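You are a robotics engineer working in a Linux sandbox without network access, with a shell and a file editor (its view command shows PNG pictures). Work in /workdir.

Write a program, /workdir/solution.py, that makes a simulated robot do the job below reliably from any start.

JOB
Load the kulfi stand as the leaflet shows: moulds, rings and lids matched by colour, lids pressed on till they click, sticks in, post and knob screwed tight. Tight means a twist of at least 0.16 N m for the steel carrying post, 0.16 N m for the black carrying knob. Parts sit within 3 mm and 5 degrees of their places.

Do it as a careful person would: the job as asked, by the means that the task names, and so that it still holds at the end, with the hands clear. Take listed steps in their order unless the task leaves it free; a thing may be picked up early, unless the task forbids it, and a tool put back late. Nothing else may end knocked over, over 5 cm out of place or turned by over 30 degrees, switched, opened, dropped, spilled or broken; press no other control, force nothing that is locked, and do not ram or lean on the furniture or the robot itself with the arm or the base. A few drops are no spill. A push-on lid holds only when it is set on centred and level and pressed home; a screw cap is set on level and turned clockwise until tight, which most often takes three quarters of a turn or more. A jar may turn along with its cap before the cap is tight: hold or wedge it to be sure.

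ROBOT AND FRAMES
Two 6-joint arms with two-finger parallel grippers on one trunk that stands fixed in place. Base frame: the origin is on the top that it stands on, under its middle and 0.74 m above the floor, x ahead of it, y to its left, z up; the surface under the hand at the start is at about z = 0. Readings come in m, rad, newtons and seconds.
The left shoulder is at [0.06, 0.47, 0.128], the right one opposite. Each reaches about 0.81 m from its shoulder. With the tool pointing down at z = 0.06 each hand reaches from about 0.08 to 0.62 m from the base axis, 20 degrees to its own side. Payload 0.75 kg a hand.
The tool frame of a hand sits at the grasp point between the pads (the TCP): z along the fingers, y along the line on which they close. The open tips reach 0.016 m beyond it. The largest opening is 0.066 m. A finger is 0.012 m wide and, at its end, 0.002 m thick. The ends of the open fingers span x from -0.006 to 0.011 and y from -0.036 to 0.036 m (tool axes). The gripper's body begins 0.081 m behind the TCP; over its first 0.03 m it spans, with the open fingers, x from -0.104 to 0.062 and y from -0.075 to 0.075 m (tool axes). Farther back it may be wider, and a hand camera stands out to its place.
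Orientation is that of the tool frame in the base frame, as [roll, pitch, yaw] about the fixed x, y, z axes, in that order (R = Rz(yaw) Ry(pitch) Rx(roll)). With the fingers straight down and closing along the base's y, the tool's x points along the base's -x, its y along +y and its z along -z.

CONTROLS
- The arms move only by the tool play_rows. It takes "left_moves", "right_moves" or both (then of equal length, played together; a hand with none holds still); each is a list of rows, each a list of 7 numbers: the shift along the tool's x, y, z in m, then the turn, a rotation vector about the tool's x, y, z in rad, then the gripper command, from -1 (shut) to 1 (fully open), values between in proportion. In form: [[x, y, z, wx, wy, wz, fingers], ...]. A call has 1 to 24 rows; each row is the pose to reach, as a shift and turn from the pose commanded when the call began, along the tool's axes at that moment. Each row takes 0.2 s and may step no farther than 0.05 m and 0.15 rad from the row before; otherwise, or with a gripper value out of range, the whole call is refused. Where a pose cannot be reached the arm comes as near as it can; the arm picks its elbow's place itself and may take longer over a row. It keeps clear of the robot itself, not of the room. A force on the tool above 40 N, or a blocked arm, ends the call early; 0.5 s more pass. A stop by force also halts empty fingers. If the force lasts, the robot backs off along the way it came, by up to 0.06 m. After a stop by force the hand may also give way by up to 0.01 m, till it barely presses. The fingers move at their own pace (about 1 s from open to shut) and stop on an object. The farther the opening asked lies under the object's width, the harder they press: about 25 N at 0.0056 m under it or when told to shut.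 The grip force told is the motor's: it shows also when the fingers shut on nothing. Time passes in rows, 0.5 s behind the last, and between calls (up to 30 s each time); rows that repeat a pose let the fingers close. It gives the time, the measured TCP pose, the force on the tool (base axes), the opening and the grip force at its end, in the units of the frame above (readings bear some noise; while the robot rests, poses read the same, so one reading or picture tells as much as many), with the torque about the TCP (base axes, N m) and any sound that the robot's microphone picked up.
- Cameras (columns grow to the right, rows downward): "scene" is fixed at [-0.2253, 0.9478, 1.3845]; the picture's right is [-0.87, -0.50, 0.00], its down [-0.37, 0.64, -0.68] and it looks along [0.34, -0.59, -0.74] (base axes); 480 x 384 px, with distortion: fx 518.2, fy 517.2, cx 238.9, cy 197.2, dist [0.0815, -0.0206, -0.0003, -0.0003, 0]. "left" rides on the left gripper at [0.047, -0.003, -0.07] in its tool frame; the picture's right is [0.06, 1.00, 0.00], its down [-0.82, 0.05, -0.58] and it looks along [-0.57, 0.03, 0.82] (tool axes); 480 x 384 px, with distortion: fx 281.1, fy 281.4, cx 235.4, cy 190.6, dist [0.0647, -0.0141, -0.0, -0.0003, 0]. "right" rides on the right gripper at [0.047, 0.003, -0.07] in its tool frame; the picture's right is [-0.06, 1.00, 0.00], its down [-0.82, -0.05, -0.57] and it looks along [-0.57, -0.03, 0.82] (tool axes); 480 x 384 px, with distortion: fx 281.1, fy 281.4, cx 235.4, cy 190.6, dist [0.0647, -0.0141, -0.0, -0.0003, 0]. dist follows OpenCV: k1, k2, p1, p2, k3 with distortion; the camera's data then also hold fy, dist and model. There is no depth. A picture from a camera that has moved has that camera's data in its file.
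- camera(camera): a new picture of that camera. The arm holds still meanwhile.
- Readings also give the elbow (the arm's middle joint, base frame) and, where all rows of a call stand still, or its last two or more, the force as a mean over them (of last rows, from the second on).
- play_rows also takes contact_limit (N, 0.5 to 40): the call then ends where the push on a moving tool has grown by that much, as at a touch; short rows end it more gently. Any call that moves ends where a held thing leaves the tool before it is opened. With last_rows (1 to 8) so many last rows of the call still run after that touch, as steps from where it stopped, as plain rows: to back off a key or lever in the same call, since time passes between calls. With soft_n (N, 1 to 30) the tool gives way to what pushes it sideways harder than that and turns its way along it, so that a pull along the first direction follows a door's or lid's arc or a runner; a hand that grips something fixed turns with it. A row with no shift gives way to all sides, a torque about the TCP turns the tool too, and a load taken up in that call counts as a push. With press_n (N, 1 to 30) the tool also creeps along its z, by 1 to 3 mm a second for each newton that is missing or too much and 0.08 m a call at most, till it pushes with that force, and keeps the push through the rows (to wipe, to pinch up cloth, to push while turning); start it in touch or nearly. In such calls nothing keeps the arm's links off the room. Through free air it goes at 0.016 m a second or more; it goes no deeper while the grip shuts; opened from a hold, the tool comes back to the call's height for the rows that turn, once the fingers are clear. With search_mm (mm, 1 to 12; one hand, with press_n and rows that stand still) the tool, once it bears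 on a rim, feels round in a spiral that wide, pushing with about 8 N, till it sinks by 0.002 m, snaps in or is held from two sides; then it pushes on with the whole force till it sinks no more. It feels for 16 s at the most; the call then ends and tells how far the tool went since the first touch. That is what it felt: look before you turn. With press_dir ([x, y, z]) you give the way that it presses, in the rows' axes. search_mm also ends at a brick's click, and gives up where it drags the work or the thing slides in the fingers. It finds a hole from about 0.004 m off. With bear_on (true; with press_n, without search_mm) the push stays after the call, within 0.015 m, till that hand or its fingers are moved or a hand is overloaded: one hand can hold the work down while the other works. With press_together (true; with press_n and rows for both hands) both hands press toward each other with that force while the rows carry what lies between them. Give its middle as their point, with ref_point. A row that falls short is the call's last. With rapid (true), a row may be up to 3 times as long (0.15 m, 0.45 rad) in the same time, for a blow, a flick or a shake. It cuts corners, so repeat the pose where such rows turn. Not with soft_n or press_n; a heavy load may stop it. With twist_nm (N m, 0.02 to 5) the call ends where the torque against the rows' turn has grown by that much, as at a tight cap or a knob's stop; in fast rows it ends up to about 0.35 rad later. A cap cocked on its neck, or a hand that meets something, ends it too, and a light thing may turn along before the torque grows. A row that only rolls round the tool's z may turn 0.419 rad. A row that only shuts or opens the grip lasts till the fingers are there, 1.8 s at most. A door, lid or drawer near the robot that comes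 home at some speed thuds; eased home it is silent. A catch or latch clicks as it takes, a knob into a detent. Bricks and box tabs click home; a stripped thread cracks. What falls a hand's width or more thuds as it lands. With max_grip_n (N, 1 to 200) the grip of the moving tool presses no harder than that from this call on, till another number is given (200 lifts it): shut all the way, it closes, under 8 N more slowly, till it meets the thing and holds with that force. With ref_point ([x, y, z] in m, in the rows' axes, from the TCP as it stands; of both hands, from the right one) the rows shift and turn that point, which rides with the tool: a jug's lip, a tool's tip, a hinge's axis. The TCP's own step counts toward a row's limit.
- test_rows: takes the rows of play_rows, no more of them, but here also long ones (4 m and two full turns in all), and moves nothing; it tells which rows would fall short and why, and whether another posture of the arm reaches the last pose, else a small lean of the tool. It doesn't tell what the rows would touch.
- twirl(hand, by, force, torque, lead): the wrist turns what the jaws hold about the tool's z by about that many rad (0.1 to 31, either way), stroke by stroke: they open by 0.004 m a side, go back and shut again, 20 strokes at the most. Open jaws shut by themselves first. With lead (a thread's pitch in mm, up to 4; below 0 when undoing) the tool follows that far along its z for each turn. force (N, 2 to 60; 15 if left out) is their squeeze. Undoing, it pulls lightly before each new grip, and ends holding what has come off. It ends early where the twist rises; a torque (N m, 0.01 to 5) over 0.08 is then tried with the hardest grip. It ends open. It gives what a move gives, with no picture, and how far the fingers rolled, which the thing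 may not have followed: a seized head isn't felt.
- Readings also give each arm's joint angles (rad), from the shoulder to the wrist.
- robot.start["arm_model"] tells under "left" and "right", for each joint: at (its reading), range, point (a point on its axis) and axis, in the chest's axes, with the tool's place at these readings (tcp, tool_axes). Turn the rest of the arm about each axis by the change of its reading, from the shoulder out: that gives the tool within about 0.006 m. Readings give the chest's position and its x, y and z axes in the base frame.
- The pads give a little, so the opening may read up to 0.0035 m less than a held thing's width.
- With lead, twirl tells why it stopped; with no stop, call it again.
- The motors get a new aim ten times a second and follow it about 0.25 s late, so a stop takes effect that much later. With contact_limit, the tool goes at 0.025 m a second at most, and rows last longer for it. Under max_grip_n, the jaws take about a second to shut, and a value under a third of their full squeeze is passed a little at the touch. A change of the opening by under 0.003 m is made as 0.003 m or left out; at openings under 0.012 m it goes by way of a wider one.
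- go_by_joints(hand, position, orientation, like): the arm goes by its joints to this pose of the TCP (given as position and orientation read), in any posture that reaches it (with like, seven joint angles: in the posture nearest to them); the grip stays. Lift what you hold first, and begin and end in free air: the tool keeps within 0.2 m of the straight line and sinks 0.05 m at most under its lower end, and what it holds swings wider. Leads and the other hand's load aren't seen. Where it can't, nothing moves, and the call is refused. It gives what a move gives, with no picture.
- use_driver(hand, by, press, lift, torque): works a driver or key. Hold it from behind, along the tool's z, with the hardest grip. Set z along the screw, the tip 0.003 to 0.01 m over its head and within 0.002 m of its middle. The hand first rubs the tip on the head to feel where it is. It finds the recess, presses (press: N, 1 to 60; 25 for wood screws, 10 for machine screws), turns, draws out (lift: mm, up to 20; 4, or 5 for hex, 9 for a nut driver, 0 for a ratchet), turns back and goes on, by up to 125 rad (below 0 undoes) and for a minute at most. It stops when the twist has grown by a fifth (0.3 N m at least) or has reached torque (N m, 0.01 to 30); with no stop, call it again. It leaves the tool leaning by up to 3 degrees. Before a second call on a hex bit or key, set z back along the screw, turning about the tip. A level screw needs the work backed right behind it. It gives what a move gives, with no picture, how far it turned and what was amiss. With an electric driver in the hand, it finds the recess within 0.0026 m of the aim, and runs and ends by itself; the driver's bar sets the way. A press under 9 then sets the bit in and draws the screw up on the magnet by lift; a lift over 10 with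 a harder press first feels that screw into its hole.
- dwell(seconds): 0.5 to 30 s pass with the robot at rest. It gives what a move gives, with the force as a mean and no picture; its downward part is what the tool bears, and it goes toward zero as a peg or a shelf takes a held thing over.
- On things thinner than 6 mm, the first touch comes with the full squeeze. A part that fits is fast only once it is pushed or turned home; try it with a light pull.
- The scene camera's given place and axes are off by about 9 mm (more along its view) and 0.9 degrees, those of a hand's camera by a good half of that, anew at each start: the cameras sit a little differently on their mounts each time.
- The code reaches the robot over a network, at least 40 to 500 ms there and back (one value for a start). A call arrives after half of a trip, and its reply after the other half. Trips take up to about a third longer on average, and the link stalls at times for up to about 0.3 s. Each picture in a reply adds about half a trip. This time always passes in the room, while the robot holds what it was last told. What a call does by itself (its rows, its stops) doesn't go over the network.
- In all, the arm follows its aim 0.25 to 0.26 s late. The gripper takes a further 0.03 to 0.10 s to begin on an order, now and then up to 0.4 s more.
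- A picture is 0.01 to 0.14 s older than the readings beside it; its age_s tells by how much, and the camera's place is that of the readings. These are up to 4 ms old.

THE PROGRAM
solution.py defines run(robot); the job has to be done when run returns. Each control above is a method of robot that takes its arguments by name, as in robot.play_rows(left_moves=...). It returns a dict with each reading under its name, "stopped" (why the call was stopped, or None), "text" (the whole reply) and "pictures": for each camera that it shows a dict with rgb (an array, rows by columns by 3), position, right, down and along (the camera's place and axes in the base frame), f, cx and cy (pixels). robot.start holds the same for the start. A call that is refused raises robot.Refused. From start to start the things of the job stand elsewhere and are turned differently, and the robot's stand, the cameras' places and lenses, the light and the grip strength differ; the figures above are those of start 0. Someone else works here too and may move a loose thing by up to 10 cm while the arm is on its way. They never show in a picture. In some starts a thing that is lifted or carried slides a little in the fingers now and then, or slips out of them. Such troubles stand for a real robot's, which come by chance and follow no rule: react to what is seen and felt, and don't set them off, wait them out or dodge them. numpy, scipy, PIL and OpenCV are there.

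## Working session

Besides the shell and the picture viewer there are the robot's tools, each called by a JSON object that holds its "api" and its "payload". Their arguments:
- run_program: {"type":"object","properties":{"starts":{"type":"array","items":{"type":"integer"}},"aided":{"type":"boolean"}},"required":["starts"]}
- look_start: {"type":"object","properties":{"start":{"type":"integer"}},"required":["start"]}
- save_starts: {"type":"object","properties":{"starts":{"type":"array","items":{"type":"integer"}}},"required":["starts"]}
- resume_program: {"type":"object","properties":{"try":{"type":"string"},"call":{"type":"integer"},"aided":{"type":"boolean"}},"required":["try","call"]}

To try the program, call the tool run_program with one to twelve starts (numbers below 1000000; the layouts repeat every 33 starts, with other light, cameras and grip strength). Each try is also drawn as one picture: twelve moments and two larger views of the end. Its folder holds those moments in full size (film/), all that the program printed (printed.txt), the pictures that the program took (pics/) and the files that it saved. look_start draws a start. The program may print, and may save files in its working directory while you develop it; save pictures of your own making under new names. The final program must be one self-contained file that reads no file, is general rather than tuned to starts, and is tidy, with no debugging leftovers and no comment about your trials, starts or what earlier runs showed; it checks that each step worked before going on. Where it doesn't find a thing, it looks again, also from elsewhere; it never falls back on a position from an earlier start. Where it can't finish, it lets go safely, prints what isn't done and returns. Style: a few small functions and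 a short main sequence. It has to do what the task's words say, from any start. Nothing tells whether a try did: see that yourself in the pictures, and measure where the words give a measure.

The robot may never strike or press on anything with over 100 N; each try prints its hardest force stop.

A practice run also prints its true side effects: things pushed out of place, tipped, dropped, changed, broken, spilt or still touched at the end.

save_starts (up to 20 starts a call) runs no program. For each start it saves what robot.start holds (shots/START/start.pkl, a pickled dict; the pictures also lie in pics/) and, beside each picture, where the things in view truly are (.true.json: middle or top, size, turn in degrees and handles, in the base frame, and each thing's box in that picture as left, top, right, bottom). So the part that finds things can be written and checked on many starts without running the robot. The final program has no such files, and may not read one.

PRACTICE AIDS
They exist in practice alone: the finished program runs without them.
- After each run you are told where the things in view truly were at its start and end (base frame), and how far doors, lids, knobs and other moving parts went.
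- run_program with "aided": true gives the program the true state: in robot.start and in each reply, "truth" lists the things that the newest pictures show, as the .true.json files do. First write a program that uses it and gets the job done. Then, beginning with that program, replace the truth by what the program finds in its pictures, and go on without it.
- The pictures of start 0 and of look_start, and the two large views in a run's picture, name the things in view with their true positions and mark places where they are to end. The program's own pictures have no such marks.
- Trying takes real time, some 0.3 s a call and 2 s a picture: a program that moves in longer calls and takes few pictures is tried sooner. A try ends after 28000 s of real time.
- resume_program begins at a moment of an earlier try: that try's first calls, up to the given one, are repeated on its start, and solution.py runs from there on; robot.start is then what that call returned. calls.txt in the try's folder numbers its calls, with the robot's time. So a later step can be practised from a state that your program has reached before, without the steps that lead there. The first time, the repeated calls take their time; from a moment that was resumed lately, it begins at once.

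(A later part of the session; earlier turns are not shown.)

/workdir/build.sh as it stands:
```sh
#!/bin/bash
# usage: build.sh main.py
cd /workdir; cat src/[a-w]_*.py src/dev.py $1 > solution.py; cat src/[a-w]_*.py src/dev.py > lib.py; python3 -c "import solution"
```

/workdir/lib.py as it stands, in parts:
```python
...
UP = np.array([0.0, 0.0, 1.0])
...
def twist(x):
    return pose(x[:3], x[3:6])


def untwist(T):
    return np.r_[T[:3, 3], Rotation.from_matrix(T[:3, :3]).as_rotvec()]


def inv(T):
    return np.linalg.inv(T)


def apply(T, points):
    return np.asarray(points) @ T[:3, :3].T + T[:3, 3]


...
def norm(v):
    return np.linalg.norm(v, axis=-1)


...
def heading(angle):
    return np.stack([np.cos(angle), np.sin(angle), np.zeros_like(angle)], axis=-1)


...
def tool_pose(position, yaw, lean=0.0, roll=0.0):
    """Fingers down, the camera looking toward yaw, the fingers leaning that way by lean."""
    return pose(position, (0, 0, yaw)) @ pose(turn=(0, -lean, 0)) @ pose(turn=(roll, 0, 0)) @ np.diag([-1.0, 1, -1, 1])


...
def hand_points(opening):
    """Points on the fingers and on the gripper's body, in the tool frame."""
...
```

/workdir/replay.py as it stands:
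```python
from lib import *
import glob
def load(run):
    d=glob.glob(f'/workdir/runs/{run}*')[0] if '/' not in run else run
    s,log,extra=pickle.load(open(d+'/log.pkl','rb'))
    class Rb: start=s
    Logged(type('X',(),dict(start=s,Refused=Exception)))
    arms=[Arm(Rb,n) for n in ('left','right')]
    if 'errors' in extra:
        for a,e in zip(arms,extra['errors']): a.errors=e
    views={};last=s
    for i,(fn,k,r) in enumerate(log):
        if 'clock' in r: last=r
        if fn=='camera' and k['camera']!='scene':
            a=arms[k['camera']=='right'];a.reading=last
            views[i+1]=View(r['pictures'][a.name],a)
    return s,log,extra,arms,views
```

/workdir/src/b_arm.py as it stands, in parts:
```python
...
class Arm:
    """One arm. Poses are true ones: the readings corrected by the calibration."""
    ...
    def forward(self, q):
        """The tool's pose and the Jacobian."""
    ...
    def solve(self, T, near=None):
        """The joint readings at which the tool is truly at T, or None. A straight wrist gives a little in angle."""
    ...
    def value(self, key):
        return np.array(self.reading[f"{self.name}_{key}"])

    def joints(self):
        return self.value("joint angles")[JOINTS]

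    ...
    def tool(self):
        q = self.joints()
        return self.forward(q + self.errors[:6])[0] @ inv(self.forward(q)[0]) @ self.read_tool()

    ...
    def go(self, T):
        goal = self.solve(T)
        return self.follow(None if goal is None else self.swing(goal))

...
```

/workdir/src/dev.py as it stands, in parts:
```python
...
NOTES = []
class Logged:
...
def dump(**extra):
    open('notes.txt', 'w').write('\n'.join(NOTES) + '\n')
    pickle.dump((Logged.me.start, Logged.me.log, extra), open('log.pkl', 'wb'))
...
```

View /workdir/v/a.png

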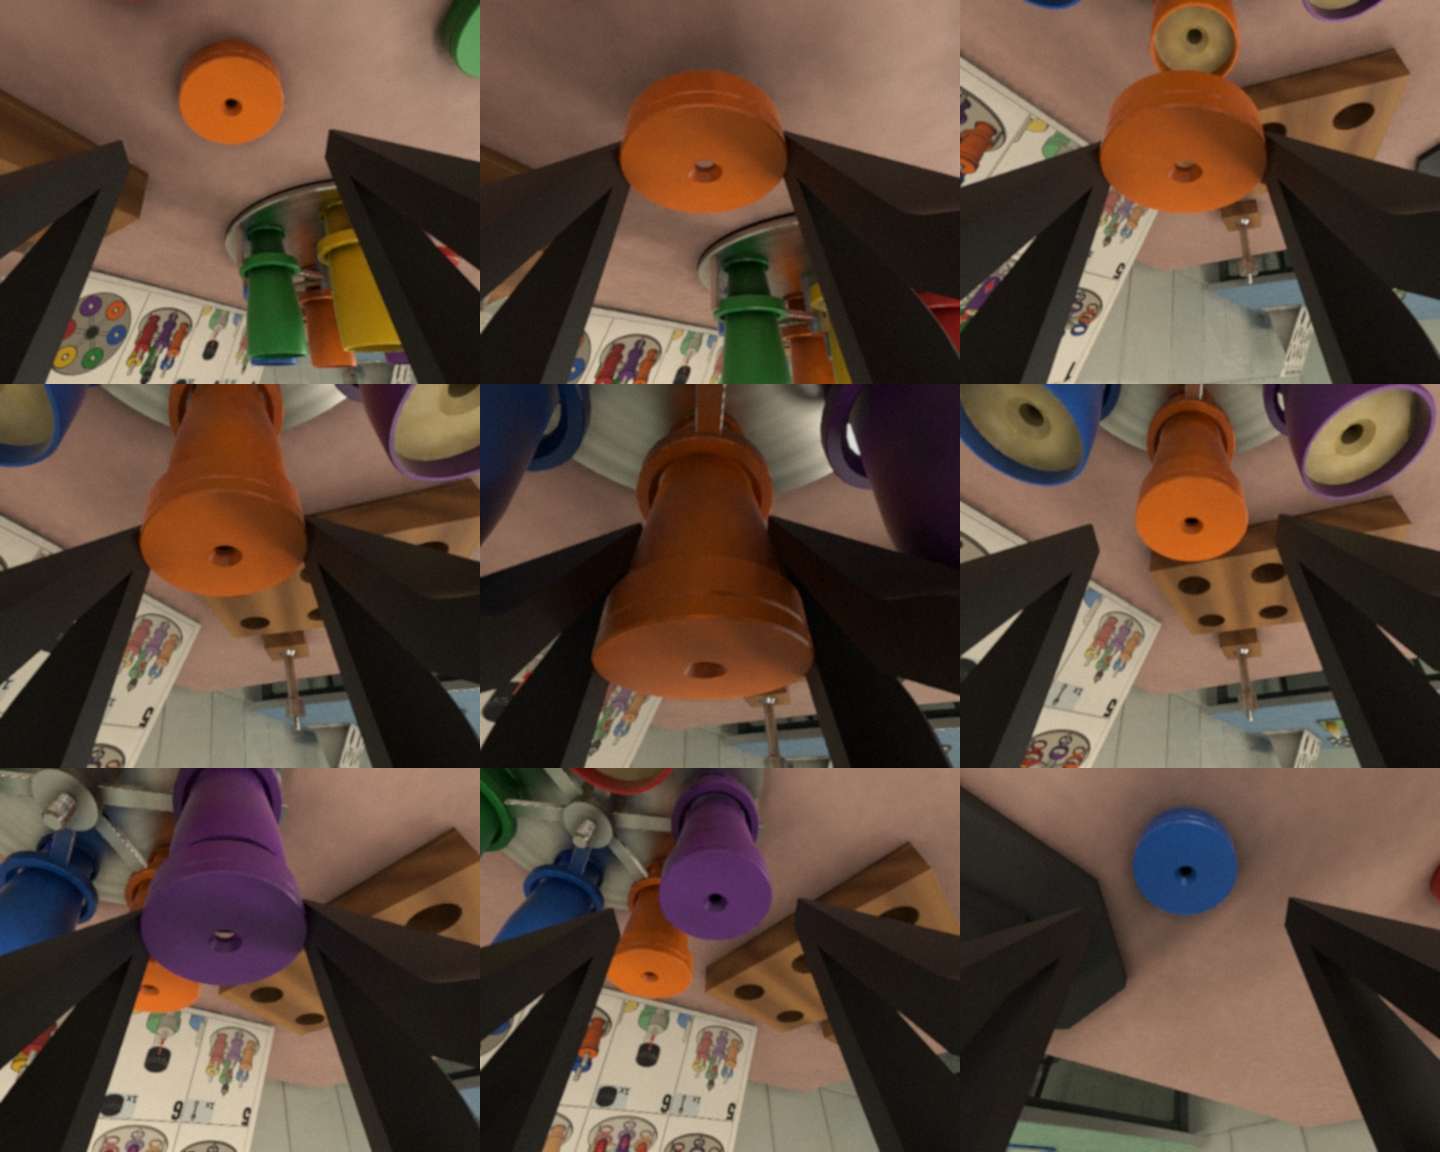

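```bash
cd /workdir
cat > ex/m6.py <<'E'
def run(robot):
    robot = Logged(robot)
    L, R = arms = [Arm(robot, n) for n in ('left', 'right')]
    out=[]
    try:
        for bear in (1.1, 0.3):
          p=R.shoulder*[1,1,0]+0.3*heading(bear)+0.15*UP
          R.go(tool_pose(p,bear))
          C=R.forward(R.aim)[0]
          for z in (0.02,0.09):
            for turn,lean in ((0,0),(0,.15),(0,.3),(0,.5),(0,.7),(0.8,0),(0.8,.4),(1.57,0),(1.57,.3),(1.57,.6),(-1.57,.3),(2.2,.3),(2.2,.6)):
                if bear==0.3 and (z>0.05 or lean>.35): continue
                rs=np.arange(0.34,0.07,-0.0125)
                Ts=[tool_pose(R.shoulder*[1,1,0]+r*heading(bear)+z*UP,bear+turn,lean) for r in rs]
                r=robot.test_rows(right_moves=[[*untwist(inv(C)@T).tolist(),1] for T in Ts])
                out.append((bear,z,turn,lean,rs,r['text']))
                NOTES.pop() if NOTES else 0
    finally:
        dump(errors=[a.errors for a in arms],out=out)
E
./build.sh ex/m6.py
```

```text
(no output)
```

{"api": "run_program", "payload": {"starts": [4]}}

```text
start 4: the program ran to its end; ended at 17 s after 36 calls; force stops 0; side effects: none; picture: runs/012_start4/film.png
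truly, at the start (base frame, m): kulfi stand middle [0.279, 0.042, 0.034], turned 179.0 degrees; red kulfi mould middle [0.31, 0.251, 0.054], turned -102.0 degrees; kulfi stick middle [0.362, -0.154, 0.051], turned -87.0 degrees; yellow kulfi mould middle [0.019, 0.29, 0.048], turned -106.0 degrees; kulfi stick middle [0.365, -0.209, 0.051], turned -87.0 degrees; green kulfi mould middle [0.384, 0.235, 0.054], turned -102.0 degrees; kulfi stick middle [0.368, -0.264, 0.051], turned -87.0 degrees; blue kulfi mould middle [0.107, 0.216, 0.048], turned -56.0 degrees; kulfi stick middle [0.421, -0.151, 0.051], turned -87.0 degrees; orange kulfi mould middle [0.327, 0.329, 0.054], turned -102.0 degrees; kulfi stick middle [0.424, -0.206, 0.051], turned -87.0 degrees; purple kulfi mould middle [0.401, 0.313, 0.054], turned -102.0 degrees; kulfi stick middle [0.427, -0.261, 0.051], turned -87.0 degrees; red mould lid middle [0.241, -0.224, 0.007], turned -96.0 degrees; yellow mould lid middle [0.029, -0.168, 0.007], turned 152.0 degrees; green mould lid middle [0.142, -0.115, 0.007], turned -107.0 degrees
truly, at the end (base frame, m): kulfi stand middle [0.279, 0.042, 0.034], turned 179.0 degrees; red kulfi mould middle [0.31, 0.251, 0.054], turned -102.0 degrees; kulfi stick middle [0.362, -0.154, 0.051], turned -87.0 degrees; yellow kulfi mould middle [0.019, 0.29, 0.048], turned -106.0 degrees; kulfi stick middle [0.365, -0.209, 0.051], turned -87.0 degrees; green kulfi mould middle [0.384, 0.235, 0.054], turned -102.0 degrees; kulfi stick middle [0.368, -0.264, 0.051], turned -87.0 degrees; blue kulfi mould middle [0.107, 0.216, 0.048], turned -56.0 degrees; kulfi stick middle [0.421, -0.151, 0.051], turned -87.0 degrees; orange kulfi mould middle [0.327, 0.329, 0.054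], turned -102.0 degrees; kulfi stick middle [0.424, -0.206, 0.051], turned -87.0 degrees; purple kulfi mould middle [0.401, 0.313, 0.054], turned -102.0 degrees; kulfi stick middle [0.427, -0.261, 0.051], turned -87.0 degrees; red mould lid middle [0.241, -0.224, 0.007], turned -96.0 degrees; yellow mould lid middle [0.029, -0.168, 0.007], turned 152.0 degrees; green mould lid middle [0.142, -0.115, 0.007], turned -107.0 degrees
```

```bash
cd /workdir && python3 - <<'E'
import pickle,glob
s,log,extra=pickle.load(open(sorted(glob.glob('runs/*'))[-1]+'/log.pkl','rb'))
for o in extra['out'][:3]: print(o[:4],o[5][:700])
print(log[-1][2].keys())
E
```

```text
(1.1, 0.02, 0, 0) right hand would fall short: row 18, 19, 20, 21, 22 (row 18: the arm would meet the robot's body; short by 0.011 m and 0.0 rad; no clear posture reaches the last pose from here)
(1.1, 0.02, 0, 0.15) right hand would fall short: row 15, 16, 17, 18, 19, 20, 21, 22 (row 15: the arm would meet the robot's body; short by 0.009 m and 0.0 rad; no clear posture reaches the last pose from here)
(1.1, 0.02, 0, 0.3) right hand would fall short: row 13, 14, 15, 16, 17, 18, 19, 20, 21, 22 (row 13: the arm would meet the robot's body; short by 0.006 m and 0.0 rad; no clear posture reaches the last pose from here)
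dict_keys(['stopped', 'text', 'right hand would fall short', 'pictures'])
```

```bash
cd /workdir && python3 - <<'E'
from replay import *
import re
s,log,extra,arms,V=load('012');R=arms[1];P=hand_points(.066)
for bear,z,turn,lean,rs,t in extra['out']:
    m=re.search(r'\(row (\d+): ([^;]*); short by ([\d.]+) m and ([\d.]+)',t)
    if not m: print(bear,z,turn,lean,t[:80]);continue
    r=rs[int(m[1])-2];T=tool_pose(R.shoulder*[1,1,0]+r*heading(bear)+z*UP,bear+turn,lean);w=T[:3,3]-R.hand_length*T[:3,2]-R.shoulder;Q=apply(T,P)-R.shoulder*[1,1,0];i=norm(Q[:,:2]).argmin();q=R.solve(T)
    print(bear,z,turn,lean,'last ok r=%.3f'%r,m[2][14:],m[3],'wrist %.3f %.3f'%(norm(w[:2]),norm(w)),'near %.3f z %.3f'%(norm(Q[i,:2]),Q[i,2]),'fing %.3f'%norm(Q[:96,:2]).min(), None if q is None else q[[1,2,4]].round(2))
E
```

```text
1.1 0.02 0 0 last ok r=0.140 meet the robot's body 0.011 wrist 0.140 0.167 near 0.078 z 0.101 fing 0.111 [-0.46  2.78  0.83]
1.1 0.02 0 0.15 last ok r=0.177 meet the robot's body 0.009 wrist 0.148 0.173 near 0.100 z 0.120 fing 0.136 [-0.42  2.76  0.65]
1.1 0.02 0 0.3 last ok r=0.202 meet the robot's body 0.006 wrist 0.143 0.166 near 0.110 z 0.108 fing 0.150 [-0.41  2.78  0.47]
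1.1 0.02 0 0.5 last ok r=0.215 meet the robot's body 0.004 wrist 0.119 0.137 near 0.107 z 0.088 fing 0.150 [-0.44  2.88  0.2 ]
1.1 0.02 0 0.7 last ok r=0.215 meet the robot's body 0.01 wrist 0.086 0.097 near 0.096 z 0.065 fing 0.141 [-0.45  3.02 -0.12]
1.1 0.02 0.8 0 last ok r=0.165 meet the robot's body 0.008 wrist 0.165 0.189 near 0.068 z 0.101 fing 0.091 [-0.36  2.7   0.8 ]
1.1 0.02 0.8 0.4 last ok r=0.190 meet the robot's body 0.005 wrist 0.147 0.165 near 0.069 z 0.098 fing 0.092 [-0.36  2.78  0.66]
1.1 0.02 1.57 0 last ok r=0.177 meet the robot's body 0.008 wrist 0.177 0.200 near 0.103 z 0.101 fing 0.107 [-0.31  2.67  0.79]
1.1 0.02 1.57 0.3 last ok r=0.177 meet the robot's body 0.008 wrist 0.187 0.205 near 0.103 z 0.105 fing 0.103 [-0.24  2.65  0.87]
1.1 0.02 1.57 0.6 last ok r=0.190 meet the robot's body 0.004 wrist 0.221 0.228 near 0.115 z 0.117 fing 0.117 [-0.04  2.57  1.04]
1.1 0.02 -1.57 0.3 last ok r=0.177 meet the robot's body 0.009 wrist 0.187 0.205 near 0.103 z 0.105 fing 0.103 [-0.24  2.65  0.87]
1.1 0.02 2.2 0.3 last ok r=0.165 meet the robot's body 0.014 wrist 0.205 0.221 near 0.062 z 0.128 fing 0.109 [-0.18  2.59  0.98]
1.1 0.02 2.2 0.6 last ok r=0.165 meet the robot's body 0.003 wrist 0.249 0.255 near 0.082 z 0.146 fing 0.128 [0.03 2.47 1.18]
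1.1 0.09 0 0 last ok r=0.127 meet the robot's body 0.007 wrist 0.127 0.206 near 0.065 z 0.171 fing 0.100 [-0.73  2.64  1.22]
1.1 0.09 0 0.15 last ok r=0.127 meet the robot's body 0.007 wrist 0.098 0.187 near 0.050 z 0.190 fing 0.089 [-0.87  2.71  1.16]
1.1 0.09 0 0.3 last ok r=0.127 meet the robot's body 0.006 wrist 0.068 0.167 near 0.035 z 0.178 fing 0.079 [-1.03  2.78  1.1 ]
1.1 0.09 0 0.5 last ok r=0.127 meet the robot's body 0.009 wrist 0.032 0.141 near 0.020 z 0.158 fing 0.069 [-1.26  2.87  1.04]
1.1 0.09 0 0.7 last ok r=0.165 meet the robot's body 0.005 wrist 0.036 0.120 near 0.046 z 0.135 fing 0.094 [-1.21  2.94  0.72]
1.1 0.09 0.8 0 last ok r=0.140 meet the robot's body 0.007 wrist 0.140 0.214 near 0.044 z 0.171 fing 0.068 [-0.67  2.62  1.19]
1.1 0.09 0.8 0.4 last ok r=0.140 meet the robot's body 0.01 wrist 0.102 0.178 near 0.026 z 0.168 fing 0.042 [-0.82  2.74  1.18]
1.1 0.09 1.57 0 last ok r=0.152 meet the robot's body 0.009 wrist 0.152 0.222 near 0.078 z 0.171 fing 0.083 [-0.61  2.59  1.17]
1.1 0.09 1.57 0.3 last ok r=0.152 meet the robot's body 0.01 wrist 0.163 0.224 near 0.078 z 0.175 fing 0.078 [-0.54  2.58  1.23]
1.1 0.09 1.57 0.6 last ok r=0.152 meet the robot's body 0.012 wrist 0.190 0.228 near 0.078 z 0.187 fing 0.080 [-0.38  2.57  1.36]
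1.1 0.09 -1.57 0.3 last ok r=0.152 meet the robot's body 0.008 wrist 0.163 0.224 near 0.078 z 0.175 fing 0.078 [-0.55  2.58  1.23]
1.1 0.09 2.2 0.3 last ok r=0.152 meet the robot's body 0.006 wrist 0.193 0.246 near 0.050 z 0.198 fing 0.098 [-0.42  2.5   1.3 ]
1.1 0.09 2.2 0.6 last ok r=0.152 meet the robot's body 0.007 wrist 0.237 0.269 near 0.069 z 0.216 fing 0.116 [-0.21  2.42  1.46]
0.3 0.02 0 0 last ok r=0.140 meet the robot's body 0.011 wrist 0.140 0.167 near 0.078 z 0.101 fing 0.111 [-0.46  2.78  0.83]
0.3 0.02 0 0.15 last ok r=0.177 meet the robot's body 0.01 wrist 0.148 0.173 near 0.100 z 0.120 fing 0.136 [-0.42  2.76  0.65]
0.3 0.02 0 0.3 last ok r=0.202 meet the robot's body 0.008 wrist 0.143 0.166 near 0.110 z 0.108 fing 0.150 [-0.41  2.78  0.47]
0.3 0.02 0.8 0 last ok r=0.177 meet the robot's body 0.012 wrist 0.177 0.200 near 0.081 z 0.101 fing 0.103 [-0.31  2.67  0.79]
0.3 0.02 1.57 0 last ok r=0.177 meet the robot's body 0.011 wrist 0.177 0.200 near 0.103 z 0.101 fing 0.107 [-0.31  2.67  0.79]
0.3 0.02 1.57 0.3 last ok r=0.177 meet the robot's body 0.01 wrist 0.187 0.205 near 0.103 z 0.105 fing 0.103 [-0.24  2.65  0.87]
0.3 0.02 -1.57 0.3 last ok r=0.177 meet the robot's body 0.011 wrist 0.187 0.205 near 0.103 z 0.105 fing 0.103 [-0.24  2.65  0.87]
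0.3 0.02 2.2 0.3 last ok r=0.165 meet the robot's body 0.005 wrist 0.205 0.221 near 0.062 z 0.128 fing 0.109 [-0.18  2.59  0.98]
```

```bash
cd /workdir && cat > chain.py <<'E'
from replay import *
import sys
def chain(run,name,lo,hi):
    s,log,extra,arms,V=load(run);a=arms[name=='right'];C=None
    for i,(fn,k,r) in enumerate(log):
        if fn=='play_rows' and name+'_moves' in k:
            a.reading=r;q=a.joints()
            if C is None or r['stopped'] or i+1==lo: C=a.forward(q)[0]
            else: C=C@twist(np.array(k[name+'_moves'][-1][:6]))
            aim=q.copy()
            for _ in range(5):
                T,J=a.forward(aim);aim=aim+np.linalg.solve(J.T@J+1e-6*np.eye(6),J.T@np.r_[C[:3,3]-T[:3,3],untwist(C@inv(T))[3:]])
            if i+1==lo: q0=q
            if lo<=i+1<=hi: print(i+1,len(k[name+'_moves']),'aim',((aim-q0)*1e3).round(0),'q',((q-q0)*1e3).round(0),'tau',(a.forward(q)[1].T@np.r_[a.value('contact_force'),a.value('torque')]).round(1),(a.tool()[:3,3]*1e3).round(1))
if __name__=='__main__': chain(sys.argv[1],sys.argv[2],int(sys.argv[3]),int(sys.argv[4]))
E
python3 chain.py 011 right 46 57; python3 chain.py 011 right 14 25
```

```text
46 3 aim [-0.  0.  0. -0. -0.  0.] q [0. 0. 0. 0. 0. 0.] tau [-0.2  1.5  3.1  0.1  2.6  0.1] [249.5  98.9 138.8]
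47 3 aim [ -1. -21.  67.  -1. -60.  24.] q [  0.   2.  43.   0. -51.  17.] tau [ 1.3 -1.  -2.4  0.3 -2.1 -0.1] [249.4 101.3 125. ]
48 1 aim [ -1. -21.  70. -15. -60.  24.] q [ -1.   2.  57.  -7. -61.  19.] tau [ 0.4 -0.7 -2.4  0.1 -2.1 -0. ] [251.2 100.5 121. ]
49 1 aim [ -1. -22.  54. -15. -49.  32.] q [ -1.   2.  45. -12. -44.  22.] tau [ 0.1  2.1  2.1  0.2  1.1 -0. ] [252.2  98.5 124.5]
50 1 aim [ -1. -22.  54.  -5. -55.  17.] q [ -1.   2.  38. -11. -42.  22.] tau [0.1 2.1 2.5 0.2 1.5 0.1] [251.8 100.  127.1]
51 1 aim [ -1. -21.  69.  -2. -60.  16.] q [ -1.   2.  52.  -5. -59.  19.] tau [ 0.6 -0.7 -2.3  0.1 -2.1  0.1] [251.4 100.8 123.1]
52 1 aim [ -1. -21.  55.  -2. -53.  16.] q [ -1.   0.  33.  -2. -39.  14.] tau [-0.1  1.9  2.8  0.2  2.   0.1] [250.6 100.2 128.5]
54 8 aim [  -2.  -23.  121.   -3. -113.   34.] q [  -1.  -11.   97.   -7. -114.   24.] tau [ 0.4 -4.2 -4.3 -0.2 -2.3 -0.1] [252.1 103.3 117.3]
55 4 aim [  -2.   -8.  129.   10. -111.   34.] q [  -5.  -12.  106.    3. -115.   29.] tau [ 0.  -4.5 -3.7 -0.4 -1.4 -0.1] [251.4 101.6 113.9]
56 4 aim [  -2.    7.  137.   23. -108.   34.] q [  -7.  -12.  110.   14. -112.   31.] tau [-0.4 -6.9 -3.9 -0.7 -0.5 -0.1] [250.1 100.8 111.9]
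57 4 aim [  -2.   22.  145.   35. -105.   34.] q [  -7.   -7.  103.   23. -105.   31.] tau [-0.5 -9.2 -3.9 -0.6  0.8  0. ] [249.3 100.8 111.5]
14 3 aim [-0.  0. -0.  0.  0. -0.] q [0. 0. 0. 0. 0. 0.] tau [ 0.   1.3  3.1 -0.1  2.8  0. ] [320.1  99.5 143.9]
15 4 aim [  1.   5.  69.  -1. -56.  12.] q [  3.  13.  42.  -3. -51.   2.] tau [-0.  -0.3  0.8 -0.1  1.1 -0.1] [320.3 102.5 124.3]
16 1 aim [  1.   5.  69.  -9. -41.  16.] q [  5.  16.  40.  -9. -33.  12.] tau [ 0.1 -0.2  1.6  0.   1.8 -0. ] [318.9 100.  121.6]
17 1 aim [  1.   5.  47. -16. -41.  24.] q [  5.  16.  30. -19. -31.  18.] tau [-0.   1.5  3.   0.   2.6 -0. ] [321.2 100.6 125.7]
18 1 aim [  1.   5.  62. -11. -41.  24.] q [  5.  16.  33. -16. -38.  18.] tau [-0.1 -1.2 -1.5 -0.1 -1.  -0.1] [321.1 101.  124.3]
19 1 aim [  1.   5.  62.  -7. -36.  24.] q [  5.  16.  40.  -9. -35.  18.] tau [-0.7  0.5  0.3 -0.3  0.1 -0.1] [318.9 100.2 121.6]
20 1 aim [  1.   5.  47. -14. -36.  24.] q [  5.  18.  33. -10. -30.  18.] tau [-0.1  1.5  2.7 -0.1  2.2 -0. ] [319.3 100.4 124. ]
22 6 aim [  -9.  -14.  128.    1. -105.    0.] q [  3.   4.  94.   0. -98.  -1.] tau [ 0.4 -4.3 -4.1  0.3 -2.1  0.1] [319.3 102.1 114.1]
23 4 aim [  -9.    2.  137.    1. -101.    0.] q [   3.   -3.  108.    2. -108.   -1.] tau [ 0.1 -5.5 -3.7  0.1 -1.   0. ] [319.2 102.1 114. ]
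24 4 aim [ -9.  17. 147.   1. -97.   0.] q [   2.   -1.  107.    4. -101.   -3.] tau [-0.4 -7.3 -3.  -0.   0.5  0.1] [318.8 100.9 112.9]
25 4 aim [ -9.  32. 156.   1. -93.   0.] q [   2.   13.  108.    2. -100.   -3.] tau [ 0.7 -8.4 -4.6  0.4 -0.5  0.1] [319.4 100.  103.8]
```

```bash
cd /workdir; ls; wc -l src/*.py ex/*.py; cat src/a_head.py src/b_arm.py
```

```text
build.sh
chain.py
col.py
det.py
e2.py
errfit.py
errmod.py
ex
fing.py
fr.py
fr2.py
geo.py
kp.py
lay.py
lib.py
mont.py
ov.py
pics
replay.py
runs
sf.py
shots
show.py
shp.py
solution.py
src
standfit.py
start0
tab.py
v
   73 src/a_head.py
  193 src/b_arm.py
  182 src/c_vis.py
  151 src/d_stand.py
   43 src/dev.py
  103 src/e_parts.py
   91 src/f_plan.py
  115 src/g_work.py
   33 ex/kin.py
   37 ex/lib0.py
   47 ex/lib1.py
   32 ex/m1.py
   17 ex/m2.py
   22 ex/m3.py
   31 ex/m4.py
   31 ex/m5.py
   19 ex/m6.py
   26 ex/vis0.py
 1246 total
"""Load the kulfi stand: moulds, lids, sticks, post and knob.

Both arms first calibrate their joints and hand cameras on the stand's six rings. Every part is then found by
fitting its outline in the hand pictures, measured again in the fingers, put in its place and checked there.
"""
import itertools

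import cv2
import numpy as np
from scipy.optimize import least_squares
from scipy.spatial.transform import Rotation

UP = np.array([0.0, 0.0, 1.0])
COLOURS = ("red", "yellow", "green", "blue", "orange", "purple")  # anticlockwise round the stand


class Trouble(Exception):
    """A step did not work."""


# ---------------------------------------------------------------- poses (4 x 4 matrices)

def pose(position=(0, 0, 0), turn=(0, 0, 0)):
    T = np.eye(4)
    T[:3, :3] = cv2.Rodrigues(np.asarray(turn, float))[0]
    T[:3, 3] = position
    return T


def twist(x):
    return pose(x[:3], x[3:6])


def untwist(T):
    return np.r_[T[:3, 3], Rotation.from_matrix(T[:3, :3]).as_rotvec()]


def inv(T):
    return np.linalg.inv(T)


def apply(T, points):
    return np.asarray(points) @ T[:3, :3].T + T[:3, 3]


def shifted(T, by):
    return pose(by) @ T


def norm(v):
    return np.linalg.norm(v, axis=-1)


def unit(v):
    return v / np.maximum(norm(v), 1e-12)[..., None]


def heading(angle):
    return np.stack([np.cos(angle), np.sin(angle), np.zeros_like(angle)], axis=-1)


def wrap(angle):
    return (angle + np.pi) % (2 * np.pi) - np.pi


def tool_pose(position, yaw, lean=0.0, roll=0.0):
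    """Fingers down, the camera looking toward yaw, the fingers leaning that way by lean."""
    return pose(position, (0, 0, yaw)) @ pose(turn=(0, -lean, 0)) @ pose(turn=(roll, 0, 0)) @ np.diag([-1.0, 1, -1, 1])


def lean_of(T):
    return float(np.arccos(np.clip(T[2, 2], -1, 1)))


# ---------------------------------------------------------------- the arms

JOINTS = [0, 1, 3, 4, 5, 6]
FRICTION = np.array([4.5, 9.0, 7.5, 2.5, 3.0, 6.0]) * 1e-3  # rad by which each joint trails its aim
SAG = np.array([0.0, 10.0, 8.0, 0.0, 0.0, 0.0]) * 1e-3  # rad by which it hangs below it
STIFFNESS = np.array([63.0, 200.0, 230.0, 15.0, 82.0, 8.0])  # N m per rad
WIDEST = 0.066
REACH = 0.597  # shoulder to wrist, with the elbow still a little bent


def paces(rows):
    """Shares of a way that takes about that many rows, starting and ending gently."""
    steps = np.ones(1) if rows < 0.4 else np.r_[0.5, np.ones(int(rows)), 0.5]
    return np.cumsum(steps) / steps.sum()


class Arm:
    """One arm. Poses are true ones: the readings corrected by the calibration."""

    def __init__(self, robot, name):
        self.robot, self.name, self.reading = robot, name, robot.start
        model = robot.start["arm_model"][name]
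        chest = np.array(robot.start["chest position"])
        self.rest = np.array(model["at"])[JOINTS]
        self.limits = np.array(model["range"])[JOINTS]
        self.points = np.array(model["point"])[JOINTS] + chest
        self.axes = unit(np.array(model["axis"])[JOINTS])
        self.rest_tool = pose(model["tcp"] + chest, Rotation.from_matrix(np.transpose(model["tool_axes"])).as_rotvec())
        self.shoulder = self.points[1]
        self.hand_length = norm(self.rest_tool[:3, 3] - self.points[4])
        self.side = np.sign(self.shoulder[1])
        self.mount = inv(self.read_tool()) @ camera_pose(robot.start["pictures"][name])
        self.errors = np.zeros(12)  # six joint offsets, then the camera's shift and turn on its mount
        self.aim = self.joints() - SAG
        self.opening = WIDEST
        self.balance = None

    def forward(self, q):
        """The tool's pose and the Jacobian."""
        T, points, axes = np.eye(4), [], []
        for point, axis, angle in zip(self.points, self.axes, q - self.rest):
            points.append(apply(T, point))
            axes.append(T[:3, :3] @ axis)
            step = pose(turn=axis * angle)
            step[:3, 3] = point - step[:3, :3] @ point
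            T = T @ step
        T = T @ self.rest_tool
        return T, np.vstack([np.cross(axes, T[:3, 3] - np.array(points)).T, np.transpose(axes)])

    def stretch(self, T):
        return norm(T[:3, 3] - self.hand_length * T[:3, 2] - self.shoulder)

    def roomy(self, T):
        """Whether the wrist keeps its distance from the arm's own foot."""
        wrist = T[:3, 3] - self.hand_length * T[:3, 2] - self.shoulder
        return norm(wrist[:2]) > 0.135 and norm(wrist) > 0.17

    def bearing(self, position):
        return np.arctan2(position[1] - self.shoulder[1], position[0] - self.shoulder[0])

    def solve(self, T, near=None):
        """The joint readings at which the tool is truly at T, or None. A straight wrist gives a little in angle."""
        if self.stretch(T) > REACH + 0.006:
            return None
        waist = self.bearing(T[:3, 3] - self.hand_length * T[:3, 2])
        q = np.array([self.axes[0, 2] * waist, 0.1, 1.2, 0, 0.8, 0] if near is None else near)
        weight, calm = np.array([1, 1, 1, 0.1, 0.1, 0.1]), np.array([0, 0, 0, 1e-5, 0, 0])
        for _ in range(60):
            now, J = self.forward(q + self.errors[:6])
            miss, J = np.r_[T[:3, 3] - now[:3, 3], untwist(T @ inv(now))[3:]], J * weight[:, None]
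            step = np.linalg.solve(J.T @ J + np.diag(calm + 1e-5), J.T @ (miss * weight) - calm * q)
            q = q + step / max(1.0, np.abs(step).max() / 0.3)
            if np.abs(step).max() < 1e-4:
                break
        inside = (q > self.limits[:, 0] + 0.04).all() and (q < self.limits[:, 1] - 0.04).all()
        return q if inside and norm(miss[:3]) < 3e-4 and norm(miss[3:]) < 0.06 else None

    def value(self, key):
        return np.array(self.reading[f"{self.name}_{key}"])

    def joints(self):
        return self.value("joint angles")[JOINTS]

    def read_tool(self):
        return pose(self.value("position"), Rotation.from_euler("xyz", self.value("orientation")).as_rotvec())

    def tool(self):
        q = self.joints()
        return self.forward(q + self.errors[:6])[0] @ inv(self.forward(q)[0]) @ self.read_tool()

    def call(self, control, pushing=False, **options):
        """Runs a control that moves. In free air the aim must lie within the play that the joints' friction leaves."""
        self.reading = getattr(self.robot, control)(**options)
        free = self.joints() - SAG
        if self.reading["stopped"]:
            self.aim = self.joints()
        elif not pushing:
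            self.aim = np.clip(self.aim, free - 1.3 * FRICTION, free + 1.3 * FRICTION)
        return self.reading

    def play(self, aims, **options):
        """Sends joint aims as rows; tells why the arm was stopped, if it was."""
        for first in range(0, len(aims), 24):
            back = inv(self.forward(self.aim)[0])
            batch = aims[first:first + 24]
            grip = 2 * self.opening / WIDEST - 1
            rows = [[*untwist(back @ self.forward(q)[0]).tolist(), grip] for q in batch]
            self.aim = batch[-1]
            stopped = self.call("play_rows", **{self.name + "_moves": rows}, **options)["stopped"]
            if stopped:
                return stopped
        return None

    def line(self, B, step, start=None):
        """Joint readings, a row apart, on the straight way to B; None if out of reach."""
        q = self.joints() if start is None else start
        A, path = self.forward(q + self.errors[:6])[0], []
        way = untwist(inv(A) @ B)
        for share in paces(max(norm(way[:3]) / step, norm(way[3:]) / 0.09)):
            q = self.solve(A @ twist(share * way), q)
            if q is None:
                return None
            path.append(q)
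        return path

    def swing(self, goal, start=None):
        """Joint readings, a row apart, on the straight way in joint space."""
        start = self.joints() if start is None else start
        fine = [self.forward(q)[0] for q in np.linspace(start, goal, 9)]
        moves = np.array([untwist(inv(a) @ b) for a, b in zip(fine, fine[1:])])
        rows = max(8 * norm(moves[:, :3]).max() / 0.036, 8 * norm(moves[:, 3:]).max() / 0.11, np.abs(goal - start).max() / 0.15)
        return [start + share * (goal - start) for share in paces(rows)]

    def follow(self, path, **options):
        """Goes along a path, each joint's aim leading it by its friction."""
        if path is None:
            raise Trouble(f"the {self.name} arm cannot reach")
        aims, last = [], self.joints()
        lead = self.aim - last
        for q in path:
            going = np.abs(q - last) > 0.0015
            lead = np.where(going, np.sign(q - last) * FRICTION - SAG, lead)
            aims.append(q + lead)
            last = np.where(going, q, last)
        return self.play(aims, **options)

    def move(self, T, step=0.025, **options):
        return self.follow(self.line(T, step), **options)

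    def go(self, T):
        goal = self.solve(T)
        return self.follow(None if goal is None else self.swing(goal))

    def settle(self, T, point=(0, 0, 0), within=0.001, tries=5):
        """Corrects until that point of the tool lies where T puts it; gives what is left."""
        for attempt in range(tries + 1):
            miss = apply(T, point) - apply(self.tool(), point)
            if norm(miss * [1, 1, 0.5]) < within or attempt == tries:
                return miss
            self.nudge(T, point)

    def nudge(self, T, point=(0, 0, 0)):
        """One small step toward T that moves as few joints as it can."""
        now, q = self.tool(), self.joints()
        J = self.forward(q + self.errors[:6])[1]
        J[:3] += np.cross(J[3:].T, apply(now, point) - now[:3, 3]).T
        weight = np.array([1, 1, 0.6, 0.04, 0.04, 0.02])
        miss = np.r_[apply(T, point) - apply(now, point), untwist(T @ inv(now))[3:]] * weight
        J, best = J * weight[:, None], (np.inf, None)
        for used in itertools.product((False, True), repeat=6):
            part = J * used
            change = np.linalg.solve(part.T @ part + 2e-4 * np.eye(6), part.T @ miss)
            cost = norm(miss - J @ change) ** 2 + 0.002 ** 2 * (part ** 2).sum()
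            if any(used) and cost < best[0]:
                best = cost, change
        change = best[1]
        return self.play([np.where(change != 0, q + change + np.sign(change) * FRICTION - SAG, self.aim)])

    def press(self, force, rows=5):
        """Changes the downward push at the pads by that much, bending the aim as the load will bend the joints."""
        bend = self.forward(self.joints() + self.errors[:6])[1][2] * -force / STIFFNESS
        shares = np.r_[np.arange(1, rows + 1) / rows, 1]
        return self.play([self.aim + share * bend for share in shares], pushing=True)

    def set_fingers(self, opening, **options):
        self.opening = float(np.clip(opening, 0, WIDEST))
        self.play([self.aim], **options)
        return float(self.value("width"))

    def look(self):
        return View(self.robot.camera(camera=self.name)["pictures"][self.name], self)
```

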